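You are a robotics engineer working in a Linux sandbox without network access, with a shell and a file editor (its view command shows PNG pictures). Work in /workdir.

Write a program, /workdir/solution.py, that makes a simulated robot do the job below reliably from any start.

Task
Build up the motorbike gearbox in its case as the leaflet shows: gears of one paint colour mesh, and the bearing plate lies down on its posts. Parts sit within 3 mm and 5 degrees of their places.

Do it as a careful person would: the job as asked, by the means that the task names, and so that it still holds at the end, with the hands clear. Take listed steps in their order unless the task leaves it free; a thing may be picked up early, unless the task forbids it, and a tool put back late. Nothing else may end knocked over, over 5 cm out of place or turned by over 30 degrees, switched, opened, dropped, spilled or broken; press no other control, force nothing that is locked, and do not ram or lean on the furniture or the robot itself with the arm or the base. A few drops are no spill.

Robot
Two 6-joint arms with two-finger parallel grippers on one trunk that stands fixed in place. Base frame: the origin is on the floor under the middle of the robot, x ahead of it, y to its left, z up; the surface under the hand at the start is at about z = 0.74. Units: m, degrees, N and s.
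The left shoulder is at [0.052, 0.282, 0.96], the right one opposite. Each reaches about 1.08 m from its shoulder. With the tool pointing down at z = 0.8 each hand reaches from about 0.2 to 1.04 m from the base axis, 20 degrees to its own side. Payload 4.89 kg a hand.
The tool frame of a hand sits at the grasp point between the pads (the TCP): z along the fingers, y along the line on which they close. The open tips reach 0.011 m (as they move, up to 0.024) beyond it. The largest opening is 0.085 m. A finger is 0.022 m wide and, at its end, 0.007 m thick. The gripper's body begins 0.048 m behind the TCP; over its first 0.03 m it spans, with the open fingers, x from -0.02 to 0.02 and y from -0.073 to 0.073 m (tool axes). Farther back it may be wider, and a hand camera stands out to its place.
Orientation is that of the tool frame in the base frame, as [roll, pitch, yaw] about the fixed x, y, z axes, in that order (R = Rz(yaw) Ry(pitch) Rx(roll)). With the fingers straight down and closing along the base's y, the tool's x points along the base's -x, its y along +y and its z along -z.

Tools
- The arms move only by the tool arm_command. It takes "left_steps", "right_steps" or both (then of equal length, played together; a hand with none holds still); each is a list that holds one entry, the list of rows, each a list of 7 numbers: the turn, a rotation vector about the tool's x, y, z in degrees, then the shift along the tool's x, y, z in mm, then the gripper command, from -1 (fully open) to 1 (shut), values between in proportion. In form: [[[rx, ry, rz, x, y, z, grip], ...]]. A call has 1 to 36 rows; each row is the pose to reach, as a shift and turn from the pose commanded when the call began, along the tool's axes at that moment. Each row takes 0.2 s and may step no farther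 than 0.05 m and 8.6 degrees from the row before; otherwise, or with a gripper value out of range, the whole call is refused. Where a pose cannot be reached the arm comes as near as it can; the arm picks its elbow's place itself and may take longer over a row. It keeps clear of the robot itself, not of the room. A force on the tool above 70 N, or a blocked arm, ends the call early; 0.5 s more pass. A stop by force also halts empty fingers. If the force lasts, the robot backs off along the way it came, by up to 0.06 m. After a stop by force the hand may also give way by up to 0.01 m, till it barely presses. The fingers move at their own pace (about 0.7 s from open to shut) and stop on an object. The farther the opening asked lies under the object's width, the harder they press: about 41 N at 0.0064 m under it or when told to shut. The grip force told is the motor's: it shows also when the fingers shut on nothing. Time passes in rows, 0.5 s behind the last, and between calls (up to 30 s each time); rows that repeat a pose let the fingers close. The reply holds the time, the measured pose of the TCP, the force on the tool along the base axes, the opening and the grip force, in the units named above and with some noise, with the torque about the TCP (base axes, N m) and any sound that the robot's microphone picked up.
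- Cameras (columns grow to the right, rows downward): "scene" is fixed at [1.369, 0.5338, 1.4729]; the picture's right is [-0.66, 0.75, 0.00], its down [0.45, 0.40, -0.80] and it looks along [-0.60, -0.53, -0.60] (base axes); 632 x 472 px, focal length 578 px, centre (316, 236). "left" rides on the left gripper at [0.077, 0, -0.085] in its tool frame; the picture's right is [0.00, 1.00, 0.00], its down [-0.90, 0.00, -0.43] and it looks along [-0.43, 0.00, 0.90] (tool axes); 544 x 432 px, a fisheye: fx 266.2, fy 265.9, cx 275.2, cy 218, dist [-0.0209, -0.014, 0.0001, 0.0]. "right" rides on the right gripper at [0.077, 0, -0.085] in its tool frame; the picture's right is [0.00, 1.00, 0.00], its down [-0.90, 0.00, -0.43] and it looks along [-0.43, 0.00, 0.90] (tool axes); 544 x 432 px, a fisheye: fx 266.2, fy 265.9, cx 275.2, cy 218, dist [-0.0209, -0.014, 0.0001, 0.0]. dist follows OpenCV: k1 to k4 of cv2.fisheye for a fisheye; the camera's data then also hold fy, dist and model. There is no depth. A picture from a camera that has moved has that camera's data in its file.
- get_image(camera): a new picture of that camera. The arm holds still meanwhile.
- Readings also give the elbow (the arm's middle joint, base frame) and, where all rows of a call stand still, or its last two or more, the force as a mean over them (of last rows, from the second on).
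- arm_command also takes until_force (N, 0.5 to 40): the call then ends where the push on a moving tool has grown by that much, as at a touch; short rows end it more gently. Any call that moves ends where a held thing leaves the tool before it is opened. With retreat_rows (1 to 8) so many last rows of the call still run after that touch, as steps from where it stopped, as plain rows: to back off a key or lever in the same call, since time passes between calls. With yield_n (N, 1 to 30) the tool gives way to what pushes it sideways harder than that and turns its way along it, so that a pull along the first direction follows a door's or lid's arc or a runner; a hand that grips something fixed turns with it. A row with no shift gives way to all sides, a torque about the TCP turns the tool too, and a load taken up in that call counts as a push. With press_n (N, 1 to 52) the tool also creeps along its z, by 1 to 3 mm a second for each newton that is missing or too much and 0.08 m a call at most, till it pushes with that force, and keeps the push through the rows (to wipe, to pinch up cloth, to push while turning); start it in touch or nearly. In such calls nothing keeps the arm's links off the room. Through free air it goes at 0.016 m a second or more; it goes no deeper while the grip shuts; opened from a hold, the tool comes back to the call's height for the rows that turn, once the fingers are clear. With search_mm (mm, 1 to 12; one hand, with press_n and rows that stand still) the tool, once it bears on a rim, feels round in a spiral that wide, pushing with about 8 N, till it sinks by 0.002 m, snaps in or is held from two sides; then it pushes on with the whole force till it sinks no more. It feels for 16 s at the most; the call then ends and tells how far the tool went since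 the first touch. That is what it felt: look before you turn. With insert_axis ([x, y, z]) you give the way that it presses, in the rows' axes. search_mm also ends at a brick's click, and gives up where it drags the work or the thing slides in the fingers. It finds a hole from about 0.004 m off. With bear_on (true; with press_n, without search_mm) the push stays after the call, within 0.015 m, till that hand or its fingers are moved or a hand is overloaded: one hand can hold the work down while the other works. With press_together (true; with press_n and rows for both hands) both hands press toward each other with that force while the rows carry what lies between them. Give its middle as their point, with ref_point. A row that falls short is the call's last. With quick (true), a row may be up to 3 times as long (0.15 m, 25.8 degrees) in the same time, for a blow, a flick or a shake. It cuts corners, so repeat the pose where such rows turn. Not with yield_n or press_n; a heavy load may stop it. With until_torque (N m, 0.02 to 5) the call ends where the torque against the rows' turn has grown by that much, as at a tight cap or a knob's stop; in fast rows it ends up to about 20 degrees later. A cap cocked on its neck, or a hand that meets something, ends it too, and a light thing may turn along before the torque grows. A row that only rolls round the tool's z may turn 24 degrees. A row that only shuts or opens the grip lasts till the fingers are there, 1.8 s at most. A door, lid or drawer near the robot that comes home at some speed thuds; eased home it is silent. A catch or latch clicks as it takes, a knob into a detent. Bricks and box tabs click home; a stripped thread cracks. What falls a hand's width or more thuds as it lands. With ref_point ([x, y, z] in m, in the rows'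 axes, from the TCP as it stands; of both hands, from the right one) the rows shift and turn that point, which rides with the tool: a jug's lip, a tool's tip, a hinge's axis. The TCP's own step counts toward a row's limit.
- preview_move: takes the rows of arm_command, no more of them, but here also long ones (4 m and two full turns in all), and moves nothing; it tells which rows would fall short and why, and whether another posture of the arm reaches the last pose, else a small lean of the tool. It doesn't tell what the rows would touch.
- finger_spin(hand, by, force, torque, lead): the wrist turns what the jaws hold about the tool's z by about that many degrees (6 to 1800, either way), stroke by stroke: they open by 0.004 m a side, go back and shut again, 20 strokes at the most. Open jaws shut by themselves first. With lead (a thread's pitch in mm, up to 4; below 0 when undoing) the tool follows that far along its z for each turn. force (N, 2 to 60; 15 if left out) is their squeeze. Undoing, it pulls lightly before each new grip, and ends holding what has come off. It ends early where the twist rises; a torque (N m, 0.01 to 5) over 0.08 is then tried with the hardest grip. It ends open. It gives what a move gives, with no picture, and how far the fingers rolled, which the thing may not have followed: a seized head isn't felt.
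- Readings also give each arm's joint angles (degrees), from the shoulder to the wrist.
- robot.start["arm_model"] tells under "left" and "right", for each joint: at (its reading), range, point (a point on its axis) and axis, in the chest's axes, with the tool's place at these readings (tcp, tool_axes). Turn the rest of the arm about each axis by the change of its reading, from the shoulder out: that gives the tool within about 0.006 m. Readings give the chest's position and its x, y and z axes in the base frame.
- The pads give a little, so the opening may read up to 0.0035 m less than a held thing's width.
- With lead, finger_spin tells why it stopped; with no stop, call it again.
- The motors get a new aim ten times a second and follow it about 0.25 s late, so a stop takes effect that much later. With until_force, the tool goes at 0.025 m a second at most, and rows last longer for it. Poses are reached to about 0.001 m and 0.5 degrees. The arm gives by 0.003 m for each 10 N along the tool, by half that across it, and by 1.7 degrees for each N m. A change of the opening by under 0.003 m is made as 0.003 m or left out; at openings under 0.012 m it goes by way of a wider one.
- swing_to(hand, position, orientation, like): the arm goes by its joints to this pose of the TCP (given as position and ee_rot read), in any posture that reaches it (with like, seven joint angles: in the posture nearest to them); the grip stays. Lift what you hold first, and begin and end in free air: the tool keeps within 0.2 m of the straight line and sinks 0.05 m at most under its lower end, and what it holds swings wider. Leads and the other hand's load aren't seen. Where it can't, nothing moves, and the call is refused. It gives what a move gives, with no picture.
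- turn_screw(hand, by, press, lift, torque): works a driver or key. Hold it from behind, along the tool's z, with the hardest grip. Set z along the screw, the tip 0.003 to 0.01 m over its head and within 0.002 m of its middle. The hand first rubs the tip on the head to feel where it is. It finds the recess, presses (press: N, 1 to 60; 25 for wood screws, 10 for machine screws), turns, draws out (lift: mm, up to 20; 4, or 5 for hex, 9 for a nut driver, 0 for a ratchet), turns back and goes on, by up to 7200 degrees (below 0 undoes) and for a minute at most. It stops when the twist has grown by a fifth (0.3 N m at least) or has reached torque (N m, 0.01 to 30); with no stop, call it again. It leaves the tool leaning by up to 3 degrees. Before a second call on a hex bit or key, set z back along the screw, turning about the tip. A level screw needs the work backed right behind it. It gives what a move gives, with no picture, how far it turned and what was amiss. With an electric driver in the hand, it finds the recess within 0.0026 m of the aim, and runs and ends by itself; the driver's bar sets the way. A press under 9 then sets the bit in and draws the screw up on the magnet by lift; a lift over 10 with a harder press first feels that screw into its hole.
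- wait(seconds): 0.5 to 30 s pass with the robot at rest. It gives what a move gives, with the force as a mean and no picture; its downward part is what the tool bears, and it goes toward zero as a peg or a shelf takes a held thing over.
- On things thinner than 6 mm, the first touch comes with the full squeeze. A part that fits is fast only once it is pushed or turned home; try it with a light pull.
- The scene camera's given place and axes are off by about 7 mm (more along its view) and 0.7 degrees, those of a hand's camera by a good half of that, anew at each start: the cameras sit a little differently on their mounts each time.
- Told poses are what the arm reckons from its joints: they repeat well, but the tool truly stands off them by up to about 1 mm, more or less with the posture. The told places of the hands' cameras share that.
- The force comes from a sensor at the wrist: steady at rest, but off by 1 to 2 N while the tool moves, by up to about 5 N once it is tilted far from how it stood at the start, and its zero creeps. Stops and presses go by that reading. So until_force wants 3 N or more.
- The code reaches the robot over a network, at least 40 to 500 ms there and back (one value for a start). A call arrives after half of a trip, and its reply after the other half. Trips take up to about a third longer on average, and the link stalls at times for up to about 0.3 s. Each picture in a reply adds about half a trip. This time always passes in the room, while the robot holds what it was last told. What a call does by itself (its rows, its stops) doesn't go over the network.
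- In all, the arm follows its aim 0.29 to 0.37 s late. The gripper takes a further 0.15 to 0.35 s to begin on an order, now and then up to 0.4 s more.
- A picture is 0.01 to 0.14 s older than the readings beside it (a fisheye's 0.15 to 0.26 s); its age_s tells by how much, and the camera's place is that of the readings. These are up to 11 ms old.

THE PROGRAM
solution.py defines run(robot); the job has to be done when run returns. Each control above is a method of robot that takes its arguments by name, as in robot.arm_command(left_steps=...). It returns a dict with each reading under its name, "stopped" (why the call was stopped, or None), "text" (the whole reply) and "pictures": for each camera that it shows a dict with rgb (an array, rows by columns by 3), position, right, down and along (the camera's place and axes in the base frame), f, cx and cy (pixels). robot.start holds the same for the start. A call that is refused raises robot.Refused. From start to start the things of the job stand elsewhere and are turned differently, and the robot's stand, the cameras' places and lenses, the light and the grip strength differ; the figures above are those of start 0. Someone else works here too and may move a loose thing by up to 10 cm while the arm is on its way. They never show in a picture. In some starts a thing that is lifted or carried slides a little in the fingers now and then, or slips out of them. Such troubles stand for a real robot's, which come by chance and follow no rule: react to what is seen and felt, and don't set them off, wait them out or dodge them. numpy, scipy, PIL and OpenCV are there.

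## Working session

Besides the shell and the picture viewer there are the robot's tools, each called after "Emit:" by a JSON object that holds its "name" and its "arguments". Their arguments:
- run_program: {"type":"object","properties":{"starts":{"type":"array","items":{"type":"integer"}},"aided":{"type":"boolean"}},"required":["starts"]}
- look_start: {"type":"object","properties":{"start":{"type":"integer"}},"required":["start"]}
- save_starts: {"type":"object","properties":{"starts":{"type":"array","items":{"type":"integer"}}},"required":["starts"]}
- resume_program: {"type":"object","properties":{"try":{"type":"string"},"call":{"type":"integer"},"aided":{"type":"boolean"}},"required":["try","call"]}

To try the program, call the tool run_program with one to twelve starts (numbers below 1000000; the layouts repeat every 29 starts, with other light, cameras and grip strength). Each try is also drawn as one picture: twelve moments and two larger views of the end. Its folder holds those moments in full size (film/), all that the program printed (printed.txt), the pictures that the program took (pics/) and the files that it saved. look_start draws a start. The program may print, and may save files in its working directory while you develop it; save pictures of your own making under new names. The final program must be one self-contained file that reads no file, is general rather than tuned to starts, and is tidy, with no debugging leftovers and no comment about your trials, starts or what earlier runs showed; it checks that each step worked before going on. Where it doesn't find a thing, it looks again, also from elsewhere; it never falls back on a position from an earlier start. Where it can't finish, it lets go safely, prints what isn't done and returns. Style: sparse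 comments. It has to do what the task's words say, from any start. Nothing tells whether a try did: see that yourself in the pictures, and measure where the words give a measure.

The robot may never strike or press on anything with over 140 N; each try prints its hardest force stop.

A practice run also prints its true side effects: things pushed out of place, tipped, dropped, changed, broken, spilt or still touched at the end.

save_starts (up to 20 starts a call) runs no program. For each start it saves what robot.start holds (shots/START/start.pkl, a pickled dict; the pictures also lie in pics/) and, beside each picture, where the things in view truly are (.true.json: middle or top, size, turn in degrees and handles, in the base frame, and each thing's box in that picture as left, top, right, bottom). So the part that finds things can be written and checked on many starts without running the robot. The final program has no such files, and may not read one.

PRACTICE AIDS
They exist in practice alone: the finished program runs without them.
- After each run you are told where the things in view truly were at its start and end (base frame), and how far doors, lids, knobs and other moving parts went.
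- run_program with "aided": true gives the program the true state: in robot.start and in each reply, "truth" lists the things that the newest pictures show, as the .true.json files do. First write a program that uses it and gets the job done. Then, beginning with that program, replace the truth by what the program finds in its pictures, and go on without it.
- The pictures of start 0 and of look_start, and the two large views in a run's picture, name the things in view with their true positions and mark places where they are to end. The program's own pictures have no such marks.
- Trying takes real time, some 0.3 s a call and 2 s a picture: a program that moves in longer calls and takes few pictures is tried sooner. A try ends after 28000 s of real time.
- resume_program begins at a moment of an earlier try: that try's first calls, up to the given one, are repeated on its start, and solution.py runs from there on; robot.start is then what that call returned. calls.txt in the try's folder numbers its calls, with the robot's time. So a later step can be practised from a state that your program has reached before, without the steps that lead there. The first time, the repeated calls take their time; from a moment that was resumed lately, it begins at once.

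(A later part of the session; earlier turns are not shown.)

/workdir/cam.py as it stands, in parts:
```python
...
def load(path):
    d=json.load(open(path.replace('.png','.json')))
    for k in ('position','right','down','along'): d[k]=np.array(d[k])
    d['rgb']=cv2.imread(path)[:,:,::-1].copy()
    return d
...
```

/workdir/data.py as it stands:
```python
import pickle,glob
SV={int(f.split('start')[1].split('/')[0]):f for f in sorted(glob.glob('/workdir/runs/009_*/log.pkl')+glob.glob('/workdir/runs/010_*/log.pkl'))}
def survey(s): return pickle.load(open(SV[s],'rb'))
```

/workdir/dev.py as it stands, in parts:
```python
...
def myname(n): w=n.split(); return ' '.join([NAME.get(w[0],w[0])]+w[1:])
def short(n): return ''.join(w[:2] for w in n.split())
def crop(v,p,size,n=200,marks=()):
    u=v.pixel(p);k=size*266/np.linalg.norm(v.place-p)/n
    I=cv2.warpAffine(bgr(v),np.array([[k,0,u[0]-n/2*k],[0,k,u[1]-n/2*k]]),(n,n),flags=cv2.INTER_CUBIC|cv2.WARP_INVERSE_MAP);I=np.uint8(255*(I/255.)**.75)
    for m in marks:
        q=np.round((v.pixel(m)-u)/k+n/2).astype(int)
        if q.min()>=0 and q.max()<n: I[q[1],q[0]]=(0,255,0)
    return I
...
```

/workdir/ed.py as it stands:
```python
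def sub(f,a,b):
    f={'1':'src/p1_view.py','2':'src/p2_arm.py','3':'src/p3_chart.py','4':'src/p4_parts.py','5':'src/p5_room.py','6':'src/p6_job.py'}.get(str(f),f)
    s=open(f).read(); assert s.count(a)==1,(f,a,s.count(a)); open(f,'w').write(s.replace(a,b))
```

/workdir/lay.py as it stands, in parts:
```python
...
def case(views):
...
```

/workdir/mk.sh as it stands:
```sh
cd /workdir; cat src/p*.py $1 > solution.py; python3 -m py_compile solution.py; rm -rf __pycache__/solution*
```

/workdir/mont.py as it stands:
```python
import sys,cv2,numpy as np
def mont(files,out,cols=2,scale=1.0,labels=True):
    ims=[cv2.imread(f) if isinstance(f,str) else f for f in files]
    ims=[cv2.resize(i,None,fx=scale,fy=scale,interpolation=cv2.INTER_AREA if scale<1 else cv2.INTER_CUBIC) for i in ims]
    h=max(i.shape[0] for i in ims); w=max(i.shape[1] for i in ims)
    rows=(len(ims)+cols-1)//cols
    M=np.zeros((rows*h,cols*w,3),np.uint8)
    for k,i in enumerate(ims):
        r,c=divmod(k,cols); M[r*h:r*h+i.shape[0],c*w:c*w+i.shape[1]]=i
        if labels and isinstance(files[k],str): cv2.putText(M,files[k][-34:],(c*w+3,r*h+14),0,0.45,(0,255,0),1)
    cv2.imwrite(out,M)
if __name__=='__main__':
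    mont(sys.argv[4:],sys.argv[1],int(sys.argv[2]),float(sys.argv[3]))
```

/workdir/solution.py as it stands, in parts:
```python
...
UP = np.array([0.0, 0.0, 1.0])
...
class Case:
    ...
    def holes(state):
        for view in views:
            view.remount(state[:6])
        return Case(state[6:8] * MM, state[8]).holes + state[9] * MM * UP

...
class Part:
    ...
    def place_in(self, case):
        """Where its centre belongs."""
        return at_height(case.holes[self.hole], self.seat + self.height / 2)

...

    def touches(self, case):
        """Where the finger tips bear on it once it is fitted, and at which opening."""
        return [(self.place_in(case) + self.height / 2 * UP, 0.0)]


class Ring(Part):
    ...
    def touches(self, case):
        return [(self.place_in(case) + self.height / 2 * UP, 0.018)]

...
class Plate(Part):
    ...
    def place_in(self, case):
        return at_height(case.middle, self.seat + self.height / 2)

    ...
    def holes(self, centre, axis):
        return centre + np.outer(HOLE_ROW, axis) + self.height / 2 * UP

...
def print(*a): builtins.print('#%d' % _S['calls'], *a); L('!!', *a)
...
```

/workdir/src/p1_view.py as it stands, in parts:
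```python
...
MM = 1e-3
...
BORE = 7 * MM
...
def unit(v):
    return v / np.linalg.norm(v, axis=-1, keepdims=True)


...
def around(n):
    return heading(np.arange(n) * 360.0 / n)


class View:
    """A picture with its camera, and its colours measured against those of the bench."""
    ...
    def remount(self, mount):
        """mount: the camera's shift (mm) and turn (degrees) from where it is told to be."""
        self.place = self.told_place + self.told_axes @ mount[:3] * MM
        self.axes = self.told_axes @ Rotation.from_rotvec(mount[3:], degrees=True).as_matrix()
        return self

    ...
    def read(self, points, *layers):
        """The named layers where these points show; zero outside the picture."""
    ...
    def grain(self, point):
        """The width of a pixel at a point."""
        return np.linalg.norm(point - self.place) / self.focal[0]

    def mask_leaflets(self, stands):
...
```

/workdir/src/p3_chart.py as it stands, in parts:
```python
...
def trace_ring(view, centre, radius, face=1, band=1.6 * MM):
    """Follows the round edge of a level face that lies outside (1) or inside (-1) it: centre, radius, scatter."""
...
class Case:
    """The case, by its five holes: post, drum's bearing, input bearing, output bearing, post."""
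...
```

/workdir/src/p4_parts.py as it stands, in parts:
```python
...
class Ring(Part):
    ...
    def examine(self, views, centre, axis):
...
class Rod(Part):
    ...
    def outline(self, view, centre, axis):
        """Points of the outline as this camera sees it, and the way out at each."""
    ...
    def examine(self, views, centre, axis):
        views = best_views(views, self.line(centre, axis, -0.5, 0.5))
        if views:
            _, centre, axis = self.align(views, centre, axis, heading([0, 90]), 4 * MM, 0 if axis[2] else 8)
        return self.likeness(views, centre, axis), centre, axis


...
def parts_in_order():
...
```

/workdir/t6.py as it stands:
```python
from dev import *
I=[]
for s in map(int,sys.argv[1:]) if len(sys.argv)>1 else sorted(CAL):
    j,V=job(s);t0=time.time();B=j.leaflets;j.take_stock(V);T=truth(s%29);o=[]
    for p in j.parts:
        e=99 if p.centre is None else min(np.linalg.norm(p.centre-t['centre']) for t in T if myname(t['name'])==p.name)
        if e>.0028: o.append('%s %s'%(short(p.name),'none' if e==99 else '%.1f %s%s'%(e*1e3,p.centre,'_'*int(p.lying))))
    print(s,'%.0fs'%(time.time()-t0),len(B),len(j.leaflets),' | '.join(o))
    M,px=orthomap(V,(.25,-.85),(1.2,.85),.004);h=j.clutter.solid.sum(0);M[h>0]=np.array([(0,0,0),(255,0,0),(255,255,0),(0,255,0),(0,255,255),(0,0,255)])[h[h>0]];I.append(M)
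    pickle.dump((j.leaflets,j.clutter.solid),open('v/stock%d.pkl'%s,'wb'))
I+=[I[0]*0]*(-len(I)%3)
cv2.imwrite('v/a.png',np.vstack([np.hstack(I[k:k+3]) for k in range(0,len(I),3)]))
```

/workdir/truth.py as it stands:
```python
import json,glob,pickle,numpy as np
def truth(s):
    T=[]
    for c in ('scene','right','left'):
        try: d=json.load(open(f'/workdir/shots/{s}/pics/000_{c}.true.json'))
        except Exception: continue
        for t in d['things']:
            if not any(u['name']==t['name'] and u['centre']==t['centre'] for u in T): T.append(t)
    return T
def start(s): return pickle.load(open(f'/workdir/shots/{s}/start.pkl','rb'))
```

```bash
cd /workdir && python3 - <<'E'
from ed import *
sub(4,'''    def touches(self, case):
        """Where the finger tips bear on it once it is fitted, and at which opening."""
        return [(self.place_in(case) + self.height / 2 * UP, 0.0)]''','''    def touches(self):
        """Over which holes the finger tips bear on it once it is fitted, and at which opening."""
        return [(self.hole, 0.0)]''')
sub(4,'''touches(self, case):
        return [(self.place_in(case) + self.height / 2 * UP, 0.018)]''','''touches(self):
        return [(self.hole, 0.018)]''')
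sub(4,'''touches(self, case):
        return [(case.holes[k] + self.height * UP, 0.018) for k in (0, 4)]''','''touches(self):
        return [(0, 0.018), (4, 0.018)]''')
E
python3 kin.py 2>&1 | awk '!s[$0]++'; sh mk.sh src/x_dbg.py
```

```text
4 290 3s insh:r oush:r whouge:l whinge:l yeouge:l yeinge:l reouge:l reinge:l blinge:l blouge:l thco:r thco:r cado:r cado:r sedr:l sedr:r+50 bepl:r
the red output gear cannot be taken where it is; trying again
the red output gear could not be fitted
5 319 7s insh:l oush:l whouge:l whinge:l yeouge:r yeinge:l+15 yeinge:l reinge:l blinge:r blouge:r+25 blouge:r thco:l+10 thco:l thco:l cado:l cado:l-5 cado:l sedr:l bepl:l
the thrust collar cannot be taken where it is; trying again
the thrust collar could not be fitted
11 321 6s insh:r oush:l whouge:r whinge:r+25 whinge:r yeouge:r+10 yeouge:r yeinge:r+25 yeinge:r reouge:r+20 reouge:r reinge:r blinge:r blouge:r thco:l cado:r cado:r sedr:r bepl:l
the case dowel cannot be taken where it is; trying again
the case dowel could not be fitted
18 325 6s insh:l oush:l whouge:r whinge:r yeouge:r yeinge:r+15 yeinge:r reouge:r+35 reouge:r reinge:r blinge:r blouge:r+5 blouge:r thco:l thco:r+5 thco:r cado:r sedr:r bepl:l
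21 330 6s insh:r oush:r whouge:r whinge:r yeouge:r-10 yeouge:r yeinge:r reouge:r+15 reouge:r reinge:r blinge:r blouge:r thco:r thco:r cado:l cado:r sedr:r-5 bepl:l bepl:r
28 310 3s insh:l oush:l whouge:r whinge:r+5 whinge:r yeouge:r yeinge:r reouge:r reinge:r blinge:r blouge:r thco:r thco:l+25 thco:l cado:r cado:r sedr:r sedr:l-55 bepl:l
```

Emit:
{"name": "run_program", "arguments": {"starts": [0,1,4], "aided": true}}

```text
start 0: the program ran to its end; ended at 11555 s after 3693 calls; force stops 0; side effects: none; picture: runs/017_start0/film.png
truly, at the start (base frame, m): input shaft middle [0.61, 0.133, 0.795], turned 82.0 degrees; output shaft middle [0.664, 0.125, 0.795], turned 82.0 degrees; selector drum middle [0.921, 0.174, 0.789], turned -124.0 degrees; first input gear middle [0.545, -0.251, 0.746], turned -178.0 degrees; first output gear middle [0.925, -0.139, 0.746], turned 167.0 degrees; second input gear middle [0.697, -0.306, 0.746], turned 141.0 degrees; second output gear middle [0.588, -0.018, 0.746], turned -135.0 degrees; third input gear middle [0.476, -0.354, 0.746], turned -78.0 degrees; third output gear middle [0.58, -0.141, 0.746], turned 57.0 degrees; fourth input gear middle [0.879, 0.021, 0.746], turned 153.0 degrees; fourth output gear middle [0.754, -0.227, 0.746], turned 151.0 degrees; thrust collar middle [0.777, -0.027, 0.745], turned -24.0 degrees; case dowel middle [0.865, -0.056, 0.753], turned 180.0 degrees; thrust collar middle [0.802, -0.088, 0.745], turned -178.0 degrees; case dowel middle [0.784, -0.143, 0.753], turned -119.0 degrees; bearing plate middle [0.782, 0.272, 0.745], turned 20.0 degrees
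truly, at the end (base frame, m): input shaft middle [0.69, -0.075, 0.801], turned 166.0 degrees; output shaft middle [0.693, -0.034, 0.801], turned 77.0 degrees; selector drum middle [0.921, 0.174, 0.789], turned -124.0 degrees; first input gear middle [0.545, -0.251, 0.746], turned -178.0 degrees; first output gear middle [0.925, -0.139, 0.746], turned 167.0 degrees; second input gear middle [0.697, -0.306, 0.746], turned 141.0 degrees; second output gear middle [0.588, -0.018, 0.746], turned -135.0 degrees; third input gear middle [0.476, -0.354, 0.746], turned -78.0 degrees; third output gear middle [0.58, -0.141, 0.746], turned 57.0 degrees; fourth input gear middle [0.879, 0.021, 0.746], turned 153.0 degrees; fourth output gear middle [0.754, -0.227, 0.746], turned 151.0 degrees; thrust collar middle [0.777, -0.027, 0.745], turned -24.0 degrees; case dowel middle [0.865, -0.056, 0.753], turned 180.0 degrees; thrust collar middle [0.802, -0.088, 0.745], turned -178.0 degrees; case dowel middle [0.784, -0.143, 0.753], turned -119.0 degrees; bearing plate middle [0.782, 0.272, 0.745], turned 20.0 degrees
#413 the white output gear was not found; trying again
#711 the white output gear was not found; trying again
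#1009 the white output gear was not found; trying again
#1307 the white output gear was not found; trying again
#1605 the white output gear was not found; trying again
#1903 the white output gear was not found; trying again
#2201 the white output gear was not found; trying again
#2499 the white output gear was not found; trying again
#2798 the white output gear was not found; trying again
#3096 the white output gear was not found; trying again
#3394 the white output gear was not found; trying again
#3691 the white output gear was not found; trying again
#3691 Stopped: the white output gear could not be fitted. Not fitted: white output gear, white input gear, yellow output gear, yellow input gear, red output gear, red input gear, blue input gear, blue output gear, thrust collar, thrust collar, case dowel, case dowel, selector drum, bearing plate

start 1: the program ran to its end; ended at 9803 s after 3639 calls; force stops 0; side effects: none; picture: runs/017_start1/film.png
truly, at the start (base frame, m): input shaft middle [0.783, -0.182, 0.795], turned -79.0 degrees; output shaft middle [0.729, -0.192, 0.795], turned -79.0 degrees; selector drum middle [0.75, -0.328, 0.789], turned 114.0 degrees; first input gear middle [0.501, -0.102, 0.746], turned 35.0 degrees; first output gear middle [0.563, 0.152, 0.746], turned 174.0 degrees; second input gear middle [0.536, -0.039, 0.746], turned -58.0 degrees; second output gear middle [0.879, 0.022, 0.746], turned 42.0 degrees; third input gear middle [0.868, 0.276, 0.746], turned 128.0 degrees; third output gear middle [0.614, -0.057, 0.746], turned -164.0 degrees; fourth input gear middle [0.74, 0.25, 0.746], turned -44.0 degrees; fourth output gear middle [0.527, 0.262, 0.746], turned 34.0 degrees; thrust collar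 middle [0.863, -0.177, 0.745], turned -70.0 degrees; case dowel middle [0.558, -0.291, 0.753], turned -124.0 degrees; thrust collar middle [0.872, -0.051, 0.745], turned 146.0 degrees; case dowel middle [0.619, 0.044, 0.753], turned -25.0 degrees; bearing plate middle [0.781, -0.265, 0.745], turned 6.0 degrees
truly, at the end (base frame, m): input shaft middle [0.742, -0.011, 0.801], turned 59.0 degrees; output shaft middle [0.746, -0.052, 0.801], turned -84.0 degrees; selector drum middle [0.75, -0.328, 0.789], turned 114.0 degrees; first input gear middle [0.501, -0.102, 0.746], turned 35.0 degrees; first output gear middle [0.563, 0.152, 0.746], turned 174.0 degrees; second input gear middle [0.536, -0.039, 0.746], turned -58.0 degrees; second output gear middle [0.879, 0.022, 0.746], turned 42.0 degrees; third input gear middle [0.868, 0.276, 0.746], turned 128.0 degrees; third output gear middle [0.614, -0.057, 0.746], turned -164.0 degrees; fourth input gear middle [0.74, 0.25, 0.746], turned -44.0 degrees; fourth output gear middle [0.527, 0.262, 0.746], turned 34.0 degrees; thrust collar middle [0.863, -0.177, 0.745], turned -70.0 degrees; case dowel middle [0.558, -0.291, 0.753], turned -124.0 degrees; thrust collar middle [0.872, -0.051, 0.745], turned 146.0 degrees; case dowel middle [0.619, 0.044, 0.753], turned -25.0 degrees; bearing plate middle [0.781, -0.265, 0.745], turned 6.0 degrees
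#419 the white output gear was not found; trying again
#712 the white output gear was not found; trying again
#1005 the white output gear was not found; trying again
#1298 the white output gear was not found; trying again
#1591 the white output gear was not found; trying again
#1882 the white output gear was not found; trying again
#2175 the white output gear was not found; trying again
#2467 the white output gear was not found; trying again
#2759 the white output gear was not found; trying again
#3052 the white output gear was not found; trying again
#3346 the white output gear was not found; trying again
#3638 the white output gear was not found; trying again
#3638 Stopped: the white output gear could not be fitted. Not fitted: white output gear, white input gear, yellow output gear, yellow input gear, red output gear, red input gear, blue input gear, blue output gear, thrust collar, thrust collar, case dowel, case dowel, selector drum, bearing plate

start 4: the program ran to its end; ended at 9345 s after 3534 calls; force stops 0; side effects: none; picture: runs/017_start4/film.png
truly, at the start (base frame, m): input shaft middle [0.867, -0.127, 0.795], turned -84.0 degrees; output shaft middle [0.813, -0.133, 0.795], turned -84.0 degrees; selector drum middle [0.891, 0.061, 0.755], turned -93.0 degrees; first input gear middle [0.695, 0.247, 0.746], turned 126.0 degrees; first output gear middle [0.831, 0.272, 0.746], turned 127.0 degrees; second input gear middle [0.893, 0.125, 0.746], turned 74.0 degrees; second output gear middle [0.806, 0.169, 0.746], turned 107.0 degrees; third input gear middle [0.604, 0.138, 0.746], turned -12.0 degrees; third output gear middle [0.633, 0.043, 0.746], turned 69.0 degrees; fourth input gear middle [0.528, 0.192, 0.746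], turned 167.0 degrees; fourth output gear middle [0.698, 0.183, 0.746], turned 21.0 degrees; thrust collar middle [0.886, -0.057, 0.745], turned 77.0 degrees; case dowel middle [0.545, 0.002, 0.753], turned -156.0 degrees; thrust collar middle [0.658, -0.051, 0.745], turned 59.0 degrees; case dowel middle [0.951, -0.186, 0.753], turned -137.0 degrees; bearing plate middle [0.71, -0.25, 0.745], turned -141.0 degrees
truly, at the end (base frame, m): input shaft middle [0.77, 0.029, 0.801], turned -168.0 degrees; output shaft middle [0.775, -0.012, 0.801], turned -88.0 degrees; selector drum middle [0.891, 0.061, 0.755], turned -93.0 degrees; first input gear middle [0.695, 0.247, 0.746], turned 126.0 degrees; first output gear middle [0.831, 0.272, 0.746], turned 127.0 degrees; second input gear middle [0.893, 0.125, 0.746], turned 74.0 degrees; second output gear middle [0.806, 0.169, 0.746], turned 107.0 degrees; third input gear middle [0.604, 0.138, 0.746], turned -12.0 degrees; third output gear middle [0.633, 0.043, 0.746], turned 69.0 degrees; fourth input gear middle [0.528, 0.192, 0.746], turned 167.0 degrees; fourth output gear middle [0.698, 0.183, 0.746], turned 21.0 degrees; thrust collar middle [0.886, -0.057, 0.745], turned 77.0 degrees; case dowel middle [0.545, 0.002, 0.753], turned -156.0 degrees; thrust collar middle [0.658, -0.051, 0.745], turned 59.0 degrees; case dowel middle [0.951, -0.186, 0.753], turned -137.0 degrees; bearing plate middle [0.71, -0.25, 0.745], turned -141.0 degrees
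#397 the white output gear was not found; trying again
#682 the white output gear was not found; trying again
#967 the white output gear was not found; trying again
#1252 the white output gear was not found; trying again
#1537 the white output gear was not found; trying again
#1822 the white output gear was not found; trying again
#2107 the white output gear was not found; trying again
#2392 the white output gear was not found; trying again
#2678 the white output gear was not found; trying again
#2963 the white output gear was not found; trying again
#3248 the white output gear was not found; trying again
#3533 the white output gear was not found; trying again
#3533 Stopped: the white output gear could not be fitted. Not fitted: white output gear, white input gear, yellow output gear, yellow input gear, red output gear, red input gear, blue input gear, blue output gear, thrust collar, thrust collar, case dowel, case dowel, selector drum, bearing plate
```

```bash
cd /workdir; du -sh runs/017*; df -h . | tail -1; head -22 runs/017_start0/dbg.txt; tail -1 runs/017_start0/dbg.txt; cat >> dev.py <<'E'
class Run:
    def __init__(s,name):
        s.d=d=pickle.load(open(glob.glob('/workdir/runs/'+name+'/log.pkl')[0],'rb'));s.pics={p[0]:p for p in d['pics']};s.case=Case(*d['cases']['right'])
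    def view(s,n):
        _,h,p,t=s.pics[n];v=View(dict(p,rgb=cv2.imdecode(p['rgb'],1)),s.d['tint'][h]).remount(s.d['mount'][h]).mask_leaflets(s.d['leaf']);v.truth=t;v.hand=h;v.n=n;return v
    def before(s,n,k=1): return [s.view(m) for m in [m for m in s.pics if m<=n][-k:]]
E
python3 - <<'E'
from dev import *
for n in ('017_start0','017_start4'):
  r=Run(n)
  for p in parts_in_order()[2:11]:
    t=[t for t in truth(int(n[9:])) if myname(t['name'])==p.name][0];c=np.array(t['centre'])
    k=min(r.pics,key=lambda k:np.linalg.norm(r.pics[k][2]['position']+.2*np.array(r.pics[k][2]['along'])-c));v=r.view(k)
    top=trace_ring(v,c+p.height/2*UP,BORE)[0];o=[]
    for d in (1,2,3):
        w=abs(np.fft.rfft(v.read(top+around(256)*(p.width/2-d*MM),'light')))/128;w[:10]=0;i=np.argsort(-w)[:2];o.append('%d:%.2f %d:%.2f'%(i[0],w[i[0]],i[1],w[i[1]]))
    print(short(p.name),p.teeth,'%.2f'%(v.grain(c)*1e3),' | '.join(o),'%.2f'%p.examine([v],c,UP)[0])
E
```

```text
914M	runs/017_start0
854M	runs/017_start1
924M	runs/017_start4
/dev/vda        252G  4.6G   77G   6% /
48 118s stock; missing: [] [690.1 -69.1 740. ] 85.8
54 154s inspect selector drum 0.60 [920.9 173.1 789. ] [0.0, 0.0, 1.0] true[ 0.1  0.9 -0. ] tilt 0 yaw -124.0
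58 163s inspect output shaft 0.66 [664.2 125.1 795. ] [0.0, 0.0, 1.0] true[-0.2 -0.1 -0. ] tilt 0 yaw 82.0
62 173s inspect input shaft 0.44 [609.9 132.9 795. ] [0.0, 0.0, 1.0] true[ 0.1  0.1 -0. ] tilt 0 yaw 82.0
66 182s inspect input shaft 0.44 [610.3 132.9 795. ] [0.0, 0.0, 1.0] true[-0.3  0.1 -0. ] tilt 0 yaw 82.0
71 195s   took left [610.3 132.9 822.2   0.    0. ] gap 13.5 hold [ 0.4 -0.  27. ]
73 199s   slide [0. 0. 0.] true[ 0.4 -0.7 -2.6] tilt 0 yaw 166.0
79 213s   lowered [-0.4  0.3  2.9  0.2  0.1]
89 231s   felt -0.4
94 242s inspect output shaft 0.64 [664.4 125.7 795. ] [0.0, 0.0, 1.0] true[-0.4 -0.7 -0. ] tilt 0 yaw 82.0
99 255s   took left [664.4 125.7 822.2  90.    0. ] gap 13.5 hold [-0.4  0.  26.9]
101 258s   slide [0. 0. 0.] true[ 0.1 -0.1 -0.3] tilt 0 yaw 78.0
107 272s   lowered [-0.1 -0.3  0.   0.1  0.1]
114 285s   felt -0.5
117 295s inspect white output gear 0.00 [ 925.6 -138.9  746. ] [0.0, 0.0, 1.0] true[-0.6 -0.1 -0. ] tilt 0 yaw 167.0
125 316s inspect white output gear 0.00 [ 924.7 -138.9  746. ] [0.0, 0.0, 1.0] true[ 0.3 -0.1 -0. ] tilt 0 yaw 167.0
413 1224s !! the white output gear was not found; trying again
423 1252s inspect white output gear 0.00 [ 924.7 -138.5  746. ] [0.0, 0.0, 1.0] true[ 0.3 -0.5 -0. ] tilt 0 yaw 167.0
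432 1278s inspect white output gear 0.00 [ 924.7 -138.6  746. ] [0.0, 0.0, 1.0] true[ 0.3 -0.4 -0. ] tilt 0 yaw 167.0
711 2163s !! the white output gear was not found; trying again
721 2192s inspect white output gear 0.00 [ 924.5 -138.6  746. ] [0.0, 0.0, 1.0] true[ 0.5 -0.4 -0. ] tilt 0 yaw 167.0
730 2218s inspect white output gear 0.00 [ 925.  -138.6  746. ] [0.0, 0.0, 1.0] true[ 0.  -0.4 -0. ] tilt 0 yaw 167.0
3693 11555s end; real 5997 s, cpu 160
whouge 35 0.66 32:0.12 33:0.07 | 33:0.12 32:0.09 | 33:0.10 31:0.06 0.00
whinge 15 1.02 15:0.11 14:0.11 | 15:0.08 14:0.07 | 16:0.03 15:0.03 0.92
yeouge 31 1.12 30:0.07 31:0.07 | 30:0.06 29:0.06 | 30:0.04 29:0.04 0.76
yeinge 19 1.08 18:0.19 19:0.13 | 18:0.17 19:0.10 | 18:0.11 19:0.05 0.91
reouge 28 1.11 27:0.15 28:0.13 | 27:0.12 28:0.09 | 27:0.07 28:0.05 0.00
reinge 22 1.09 21:0.15 22:0.09 | 21:0.14 22:0.07 | 21:0.09 22:0.04 0.80
blinge 26 1.06 25:0.15 24:0.12 | 25:0.14 24:0.09 | 25:0.09 23:0.05 1.00
blouge 24 1.09 23:0.11 22:0.10 | 23:0.10 22:0.08 | 23:0.06 22:0.04 1.00
thco 0 1.12 10:0.03 11:0.02 | 11:0.03 10:0.02 | 10:0.02 11:0.02 0.59
whouge 35 0.66 33:0.21 32:0.17 | 33:0.21 34:0.15 | 33:0.12 34:0.08 0.00
whinge 15 1.13 14:0.06 15:0.06 | 14:0.04 15:0.03 | 14:0.02 12:0.01 0.92
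yeouge 31 1.04 30:0.14 31:0.09 | 30:0.12 31:0.06 | 30:0.08 31:0.03 0.98
yeinge 19 0.83 18:0.35 19:0.22 | 18:0.29 19:0.16 | 18:0.17 19:0.08 0.57
reouge 28 1.02 27:0.12 28:0.07 | 27:0.12 28:0.06 | 27:0.08 28:0.03 0.93
reinge 22 1.05 20:0.08 22:0.04 | 20:0.08 22:0.04 | 20:0.05 19:0.03 0.56
blinge 26 1.07 24:0.08 26:0.05 | 24:0.07 26:0.04 | 24:0.05 26:0.02 0.99
blouge 24 1.08 22:0.08 24:0.04 | 22:0.07 24:0.03 | 22:0.04 21:0.02 0.99
thco 0 1.06 10:0.01 11:0.01 | 10:0.00 12:0.00 | 14:0.00 10:0.00 0.20
```

```bash
cd /workdir && rm -rf runs/017*/pics; python3 - <<'E'
import pickle
for s in (0,1,4):
    f='runs/017_start%d/log.pkl'%s;d=pickle.load(open(f,'rb'));d['pics']=[p for p in d['pics'] if p[0]<440];pickle.dump(d,open(f,'wb'))
from dev import *
I=[]
for n in ('017_start0','017_start1','017_start4'):
  r=Run(n);row=[]
  for l in open('runs/'+n+'/dbg.txt').readlines()[:16]:
    w=l.split()
    if w[2]=='inspect' and w[3]!='white':
        p=[p for p in parts_in_order() if p.name==w[3]+' '+w[4]][0];c=np.array(l.split('[')[1].split(']')[0].split(),float)*1e-3;a=unit(np.array(eval('['+l.split('[')[2].split(']')[0]+']')));print(l.strip())
        if len(row)<6: row+=[crop(v,c+.015*a*a[2],.13,215,p.outline(v,c,a)[0]) for v in r.before(int(w[0]),2)]
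  I.append(np.hstack(row))
cv2.imwrite('v/a.png',np.vstack(I))
E
```

```text
54 154s inspect selector drum 0.60 [920.9 173.1 789. ] [0.0, 0.0, 1.0] true[ 0.1  0.9 -0. ] tilt 0 yaw -124.0
58 163s inspect output shaft 0.66 [664.2 125.1 795. ] [0.0, 0.0, 1.0] true[-0.2 -0.1 -0. ] tilt 0 yaw 82.0
62 173s inspect input shaft 0.44 [609.9 132.9 795. ] [0.0, 0.0, 1.0] true[ 0.1  0.1 -0. ] tilt 0 yaw 82.0
66 182s inspect input shaft 0.44 [610.3 132.9 795. ] [0.0, 0.0, 1.0] true[-0.3  0.1 -0. ] tilt 0 yaw 82.0
94 242s inspect output shaft 0.64 [664.4 125.7 795. ] [0.0, 0.0, 1.0] true[-0.4 -0.7 -0. ] tilt 0 yaw 82.0
52 126s inspect selector drum 0.09 [ 791.7 -187.   789. ] [0.0, 0.0, 1.0] true[ -41.7 -141.    -0. ] tilt 0 yaw 114.0
63 154s inspect selector drum 0.66 [ 750.  -328.3  789. ] [0.0, 0.0, 1.0] true[ 0.   0.3 -0. ] tilt 0 yaw 114.0
67 162s inspect output shaft 0.63 [ 728.9 -191.8  795. ] [0.0, 0.0, 1.0] true[ 0.1 -0.2 -0. ] tilt 0 yaw -79.0
78 189s inspect input shaft 0.53 [ 783.4 -181.9  795. ] [0.0, 0.0, 1.0] true[-0.4 -0.1 -0. ] tilt 0 yaw -79.0
82 196s inspect input shaft 0.52 [ 783.5 -181.8  795. ] [0.0, 0.0, 1.0] true[-0.5 -0.2 -0. ] tilt 0 yaw -79.0
107 246s inspect output shaft 0.69 [ 729.4 -192.6  795. ] [0.0, 0.0, 1.0] true[-0.4  0.6 -0. ] tilt 0 yaw -79.0
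54 134s inspect selector drum 0.64 [890.7  61.6 754.8] [1.0, -0.05, 0.0] true[ 0.3 -0.6  0.2] tilt 90 yaw -93.0
59 147s inspect output shaft 0.60 [ 813.  -132.5  795. ] [0.0, 0.0, 1.0] true[-0.  -0.5 -0. ] tilt 0 yaw -84.0
63 154s inspect input shaft 0.47 [ 867.  -126.4  795. ] [0.0, 0.0, 1.0] true[ 0.  -0.6 -0. ] tilt 0 yaw -84.0
67 162s inspect input shaft 0.48 [ 867.2 -126.4  795. ] [0.0, 0.0, 1.0] true[-0.2 -0.6 -0. ] tilt 0 yaw -84.0
92 206s inspect output shaft 0.69 [ 812.4 -132.7  795. ] [0.0, 0.0, 1.0] true[ 0.6 -0.3 -0. ] tilt 0 yaw -84.0
```

View /workdir/v/a.png

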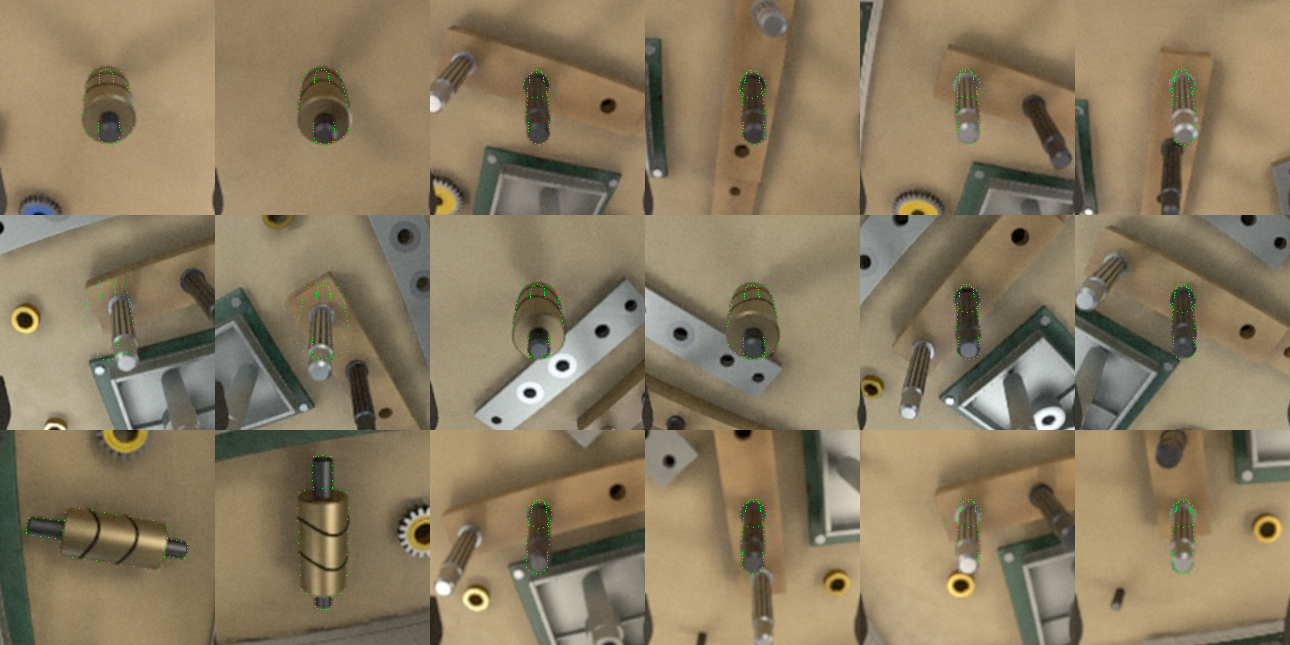

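```bash
cd /workdir && wc -l src/*.py && cat mk.sh ed.py
```

```text
  177 src/p1_view.py
  209 src/p2_arm.py
  222 src/p3_chart.py
  334 src/p4_parts.py
  132 src/p5_room.py
  322 src/p6_job.py
    8 src/x_cal.py
   48 src/x_dbg.py
   15 src/x_survey.py
 1467 total
cd /workdir; cat src/p*.py $1 > solution.py; python3 -m py_compile solution.py; rm -rf __pycache__/solution*
def sub(f,a,b):
    f={'1':'src/p1_view.py','2':'src/p2_arm.py','3':'src/p3_chart.py','4':'src/p4_parts.py','5':'src/p5_room.py','6':'src/p6_job.py'}.get(str(f),f)
    s=open(f).read(); assert s.count(a)==1,(f,a,s.count(a)); open(f,'w').write(s.replace(a,b))
```

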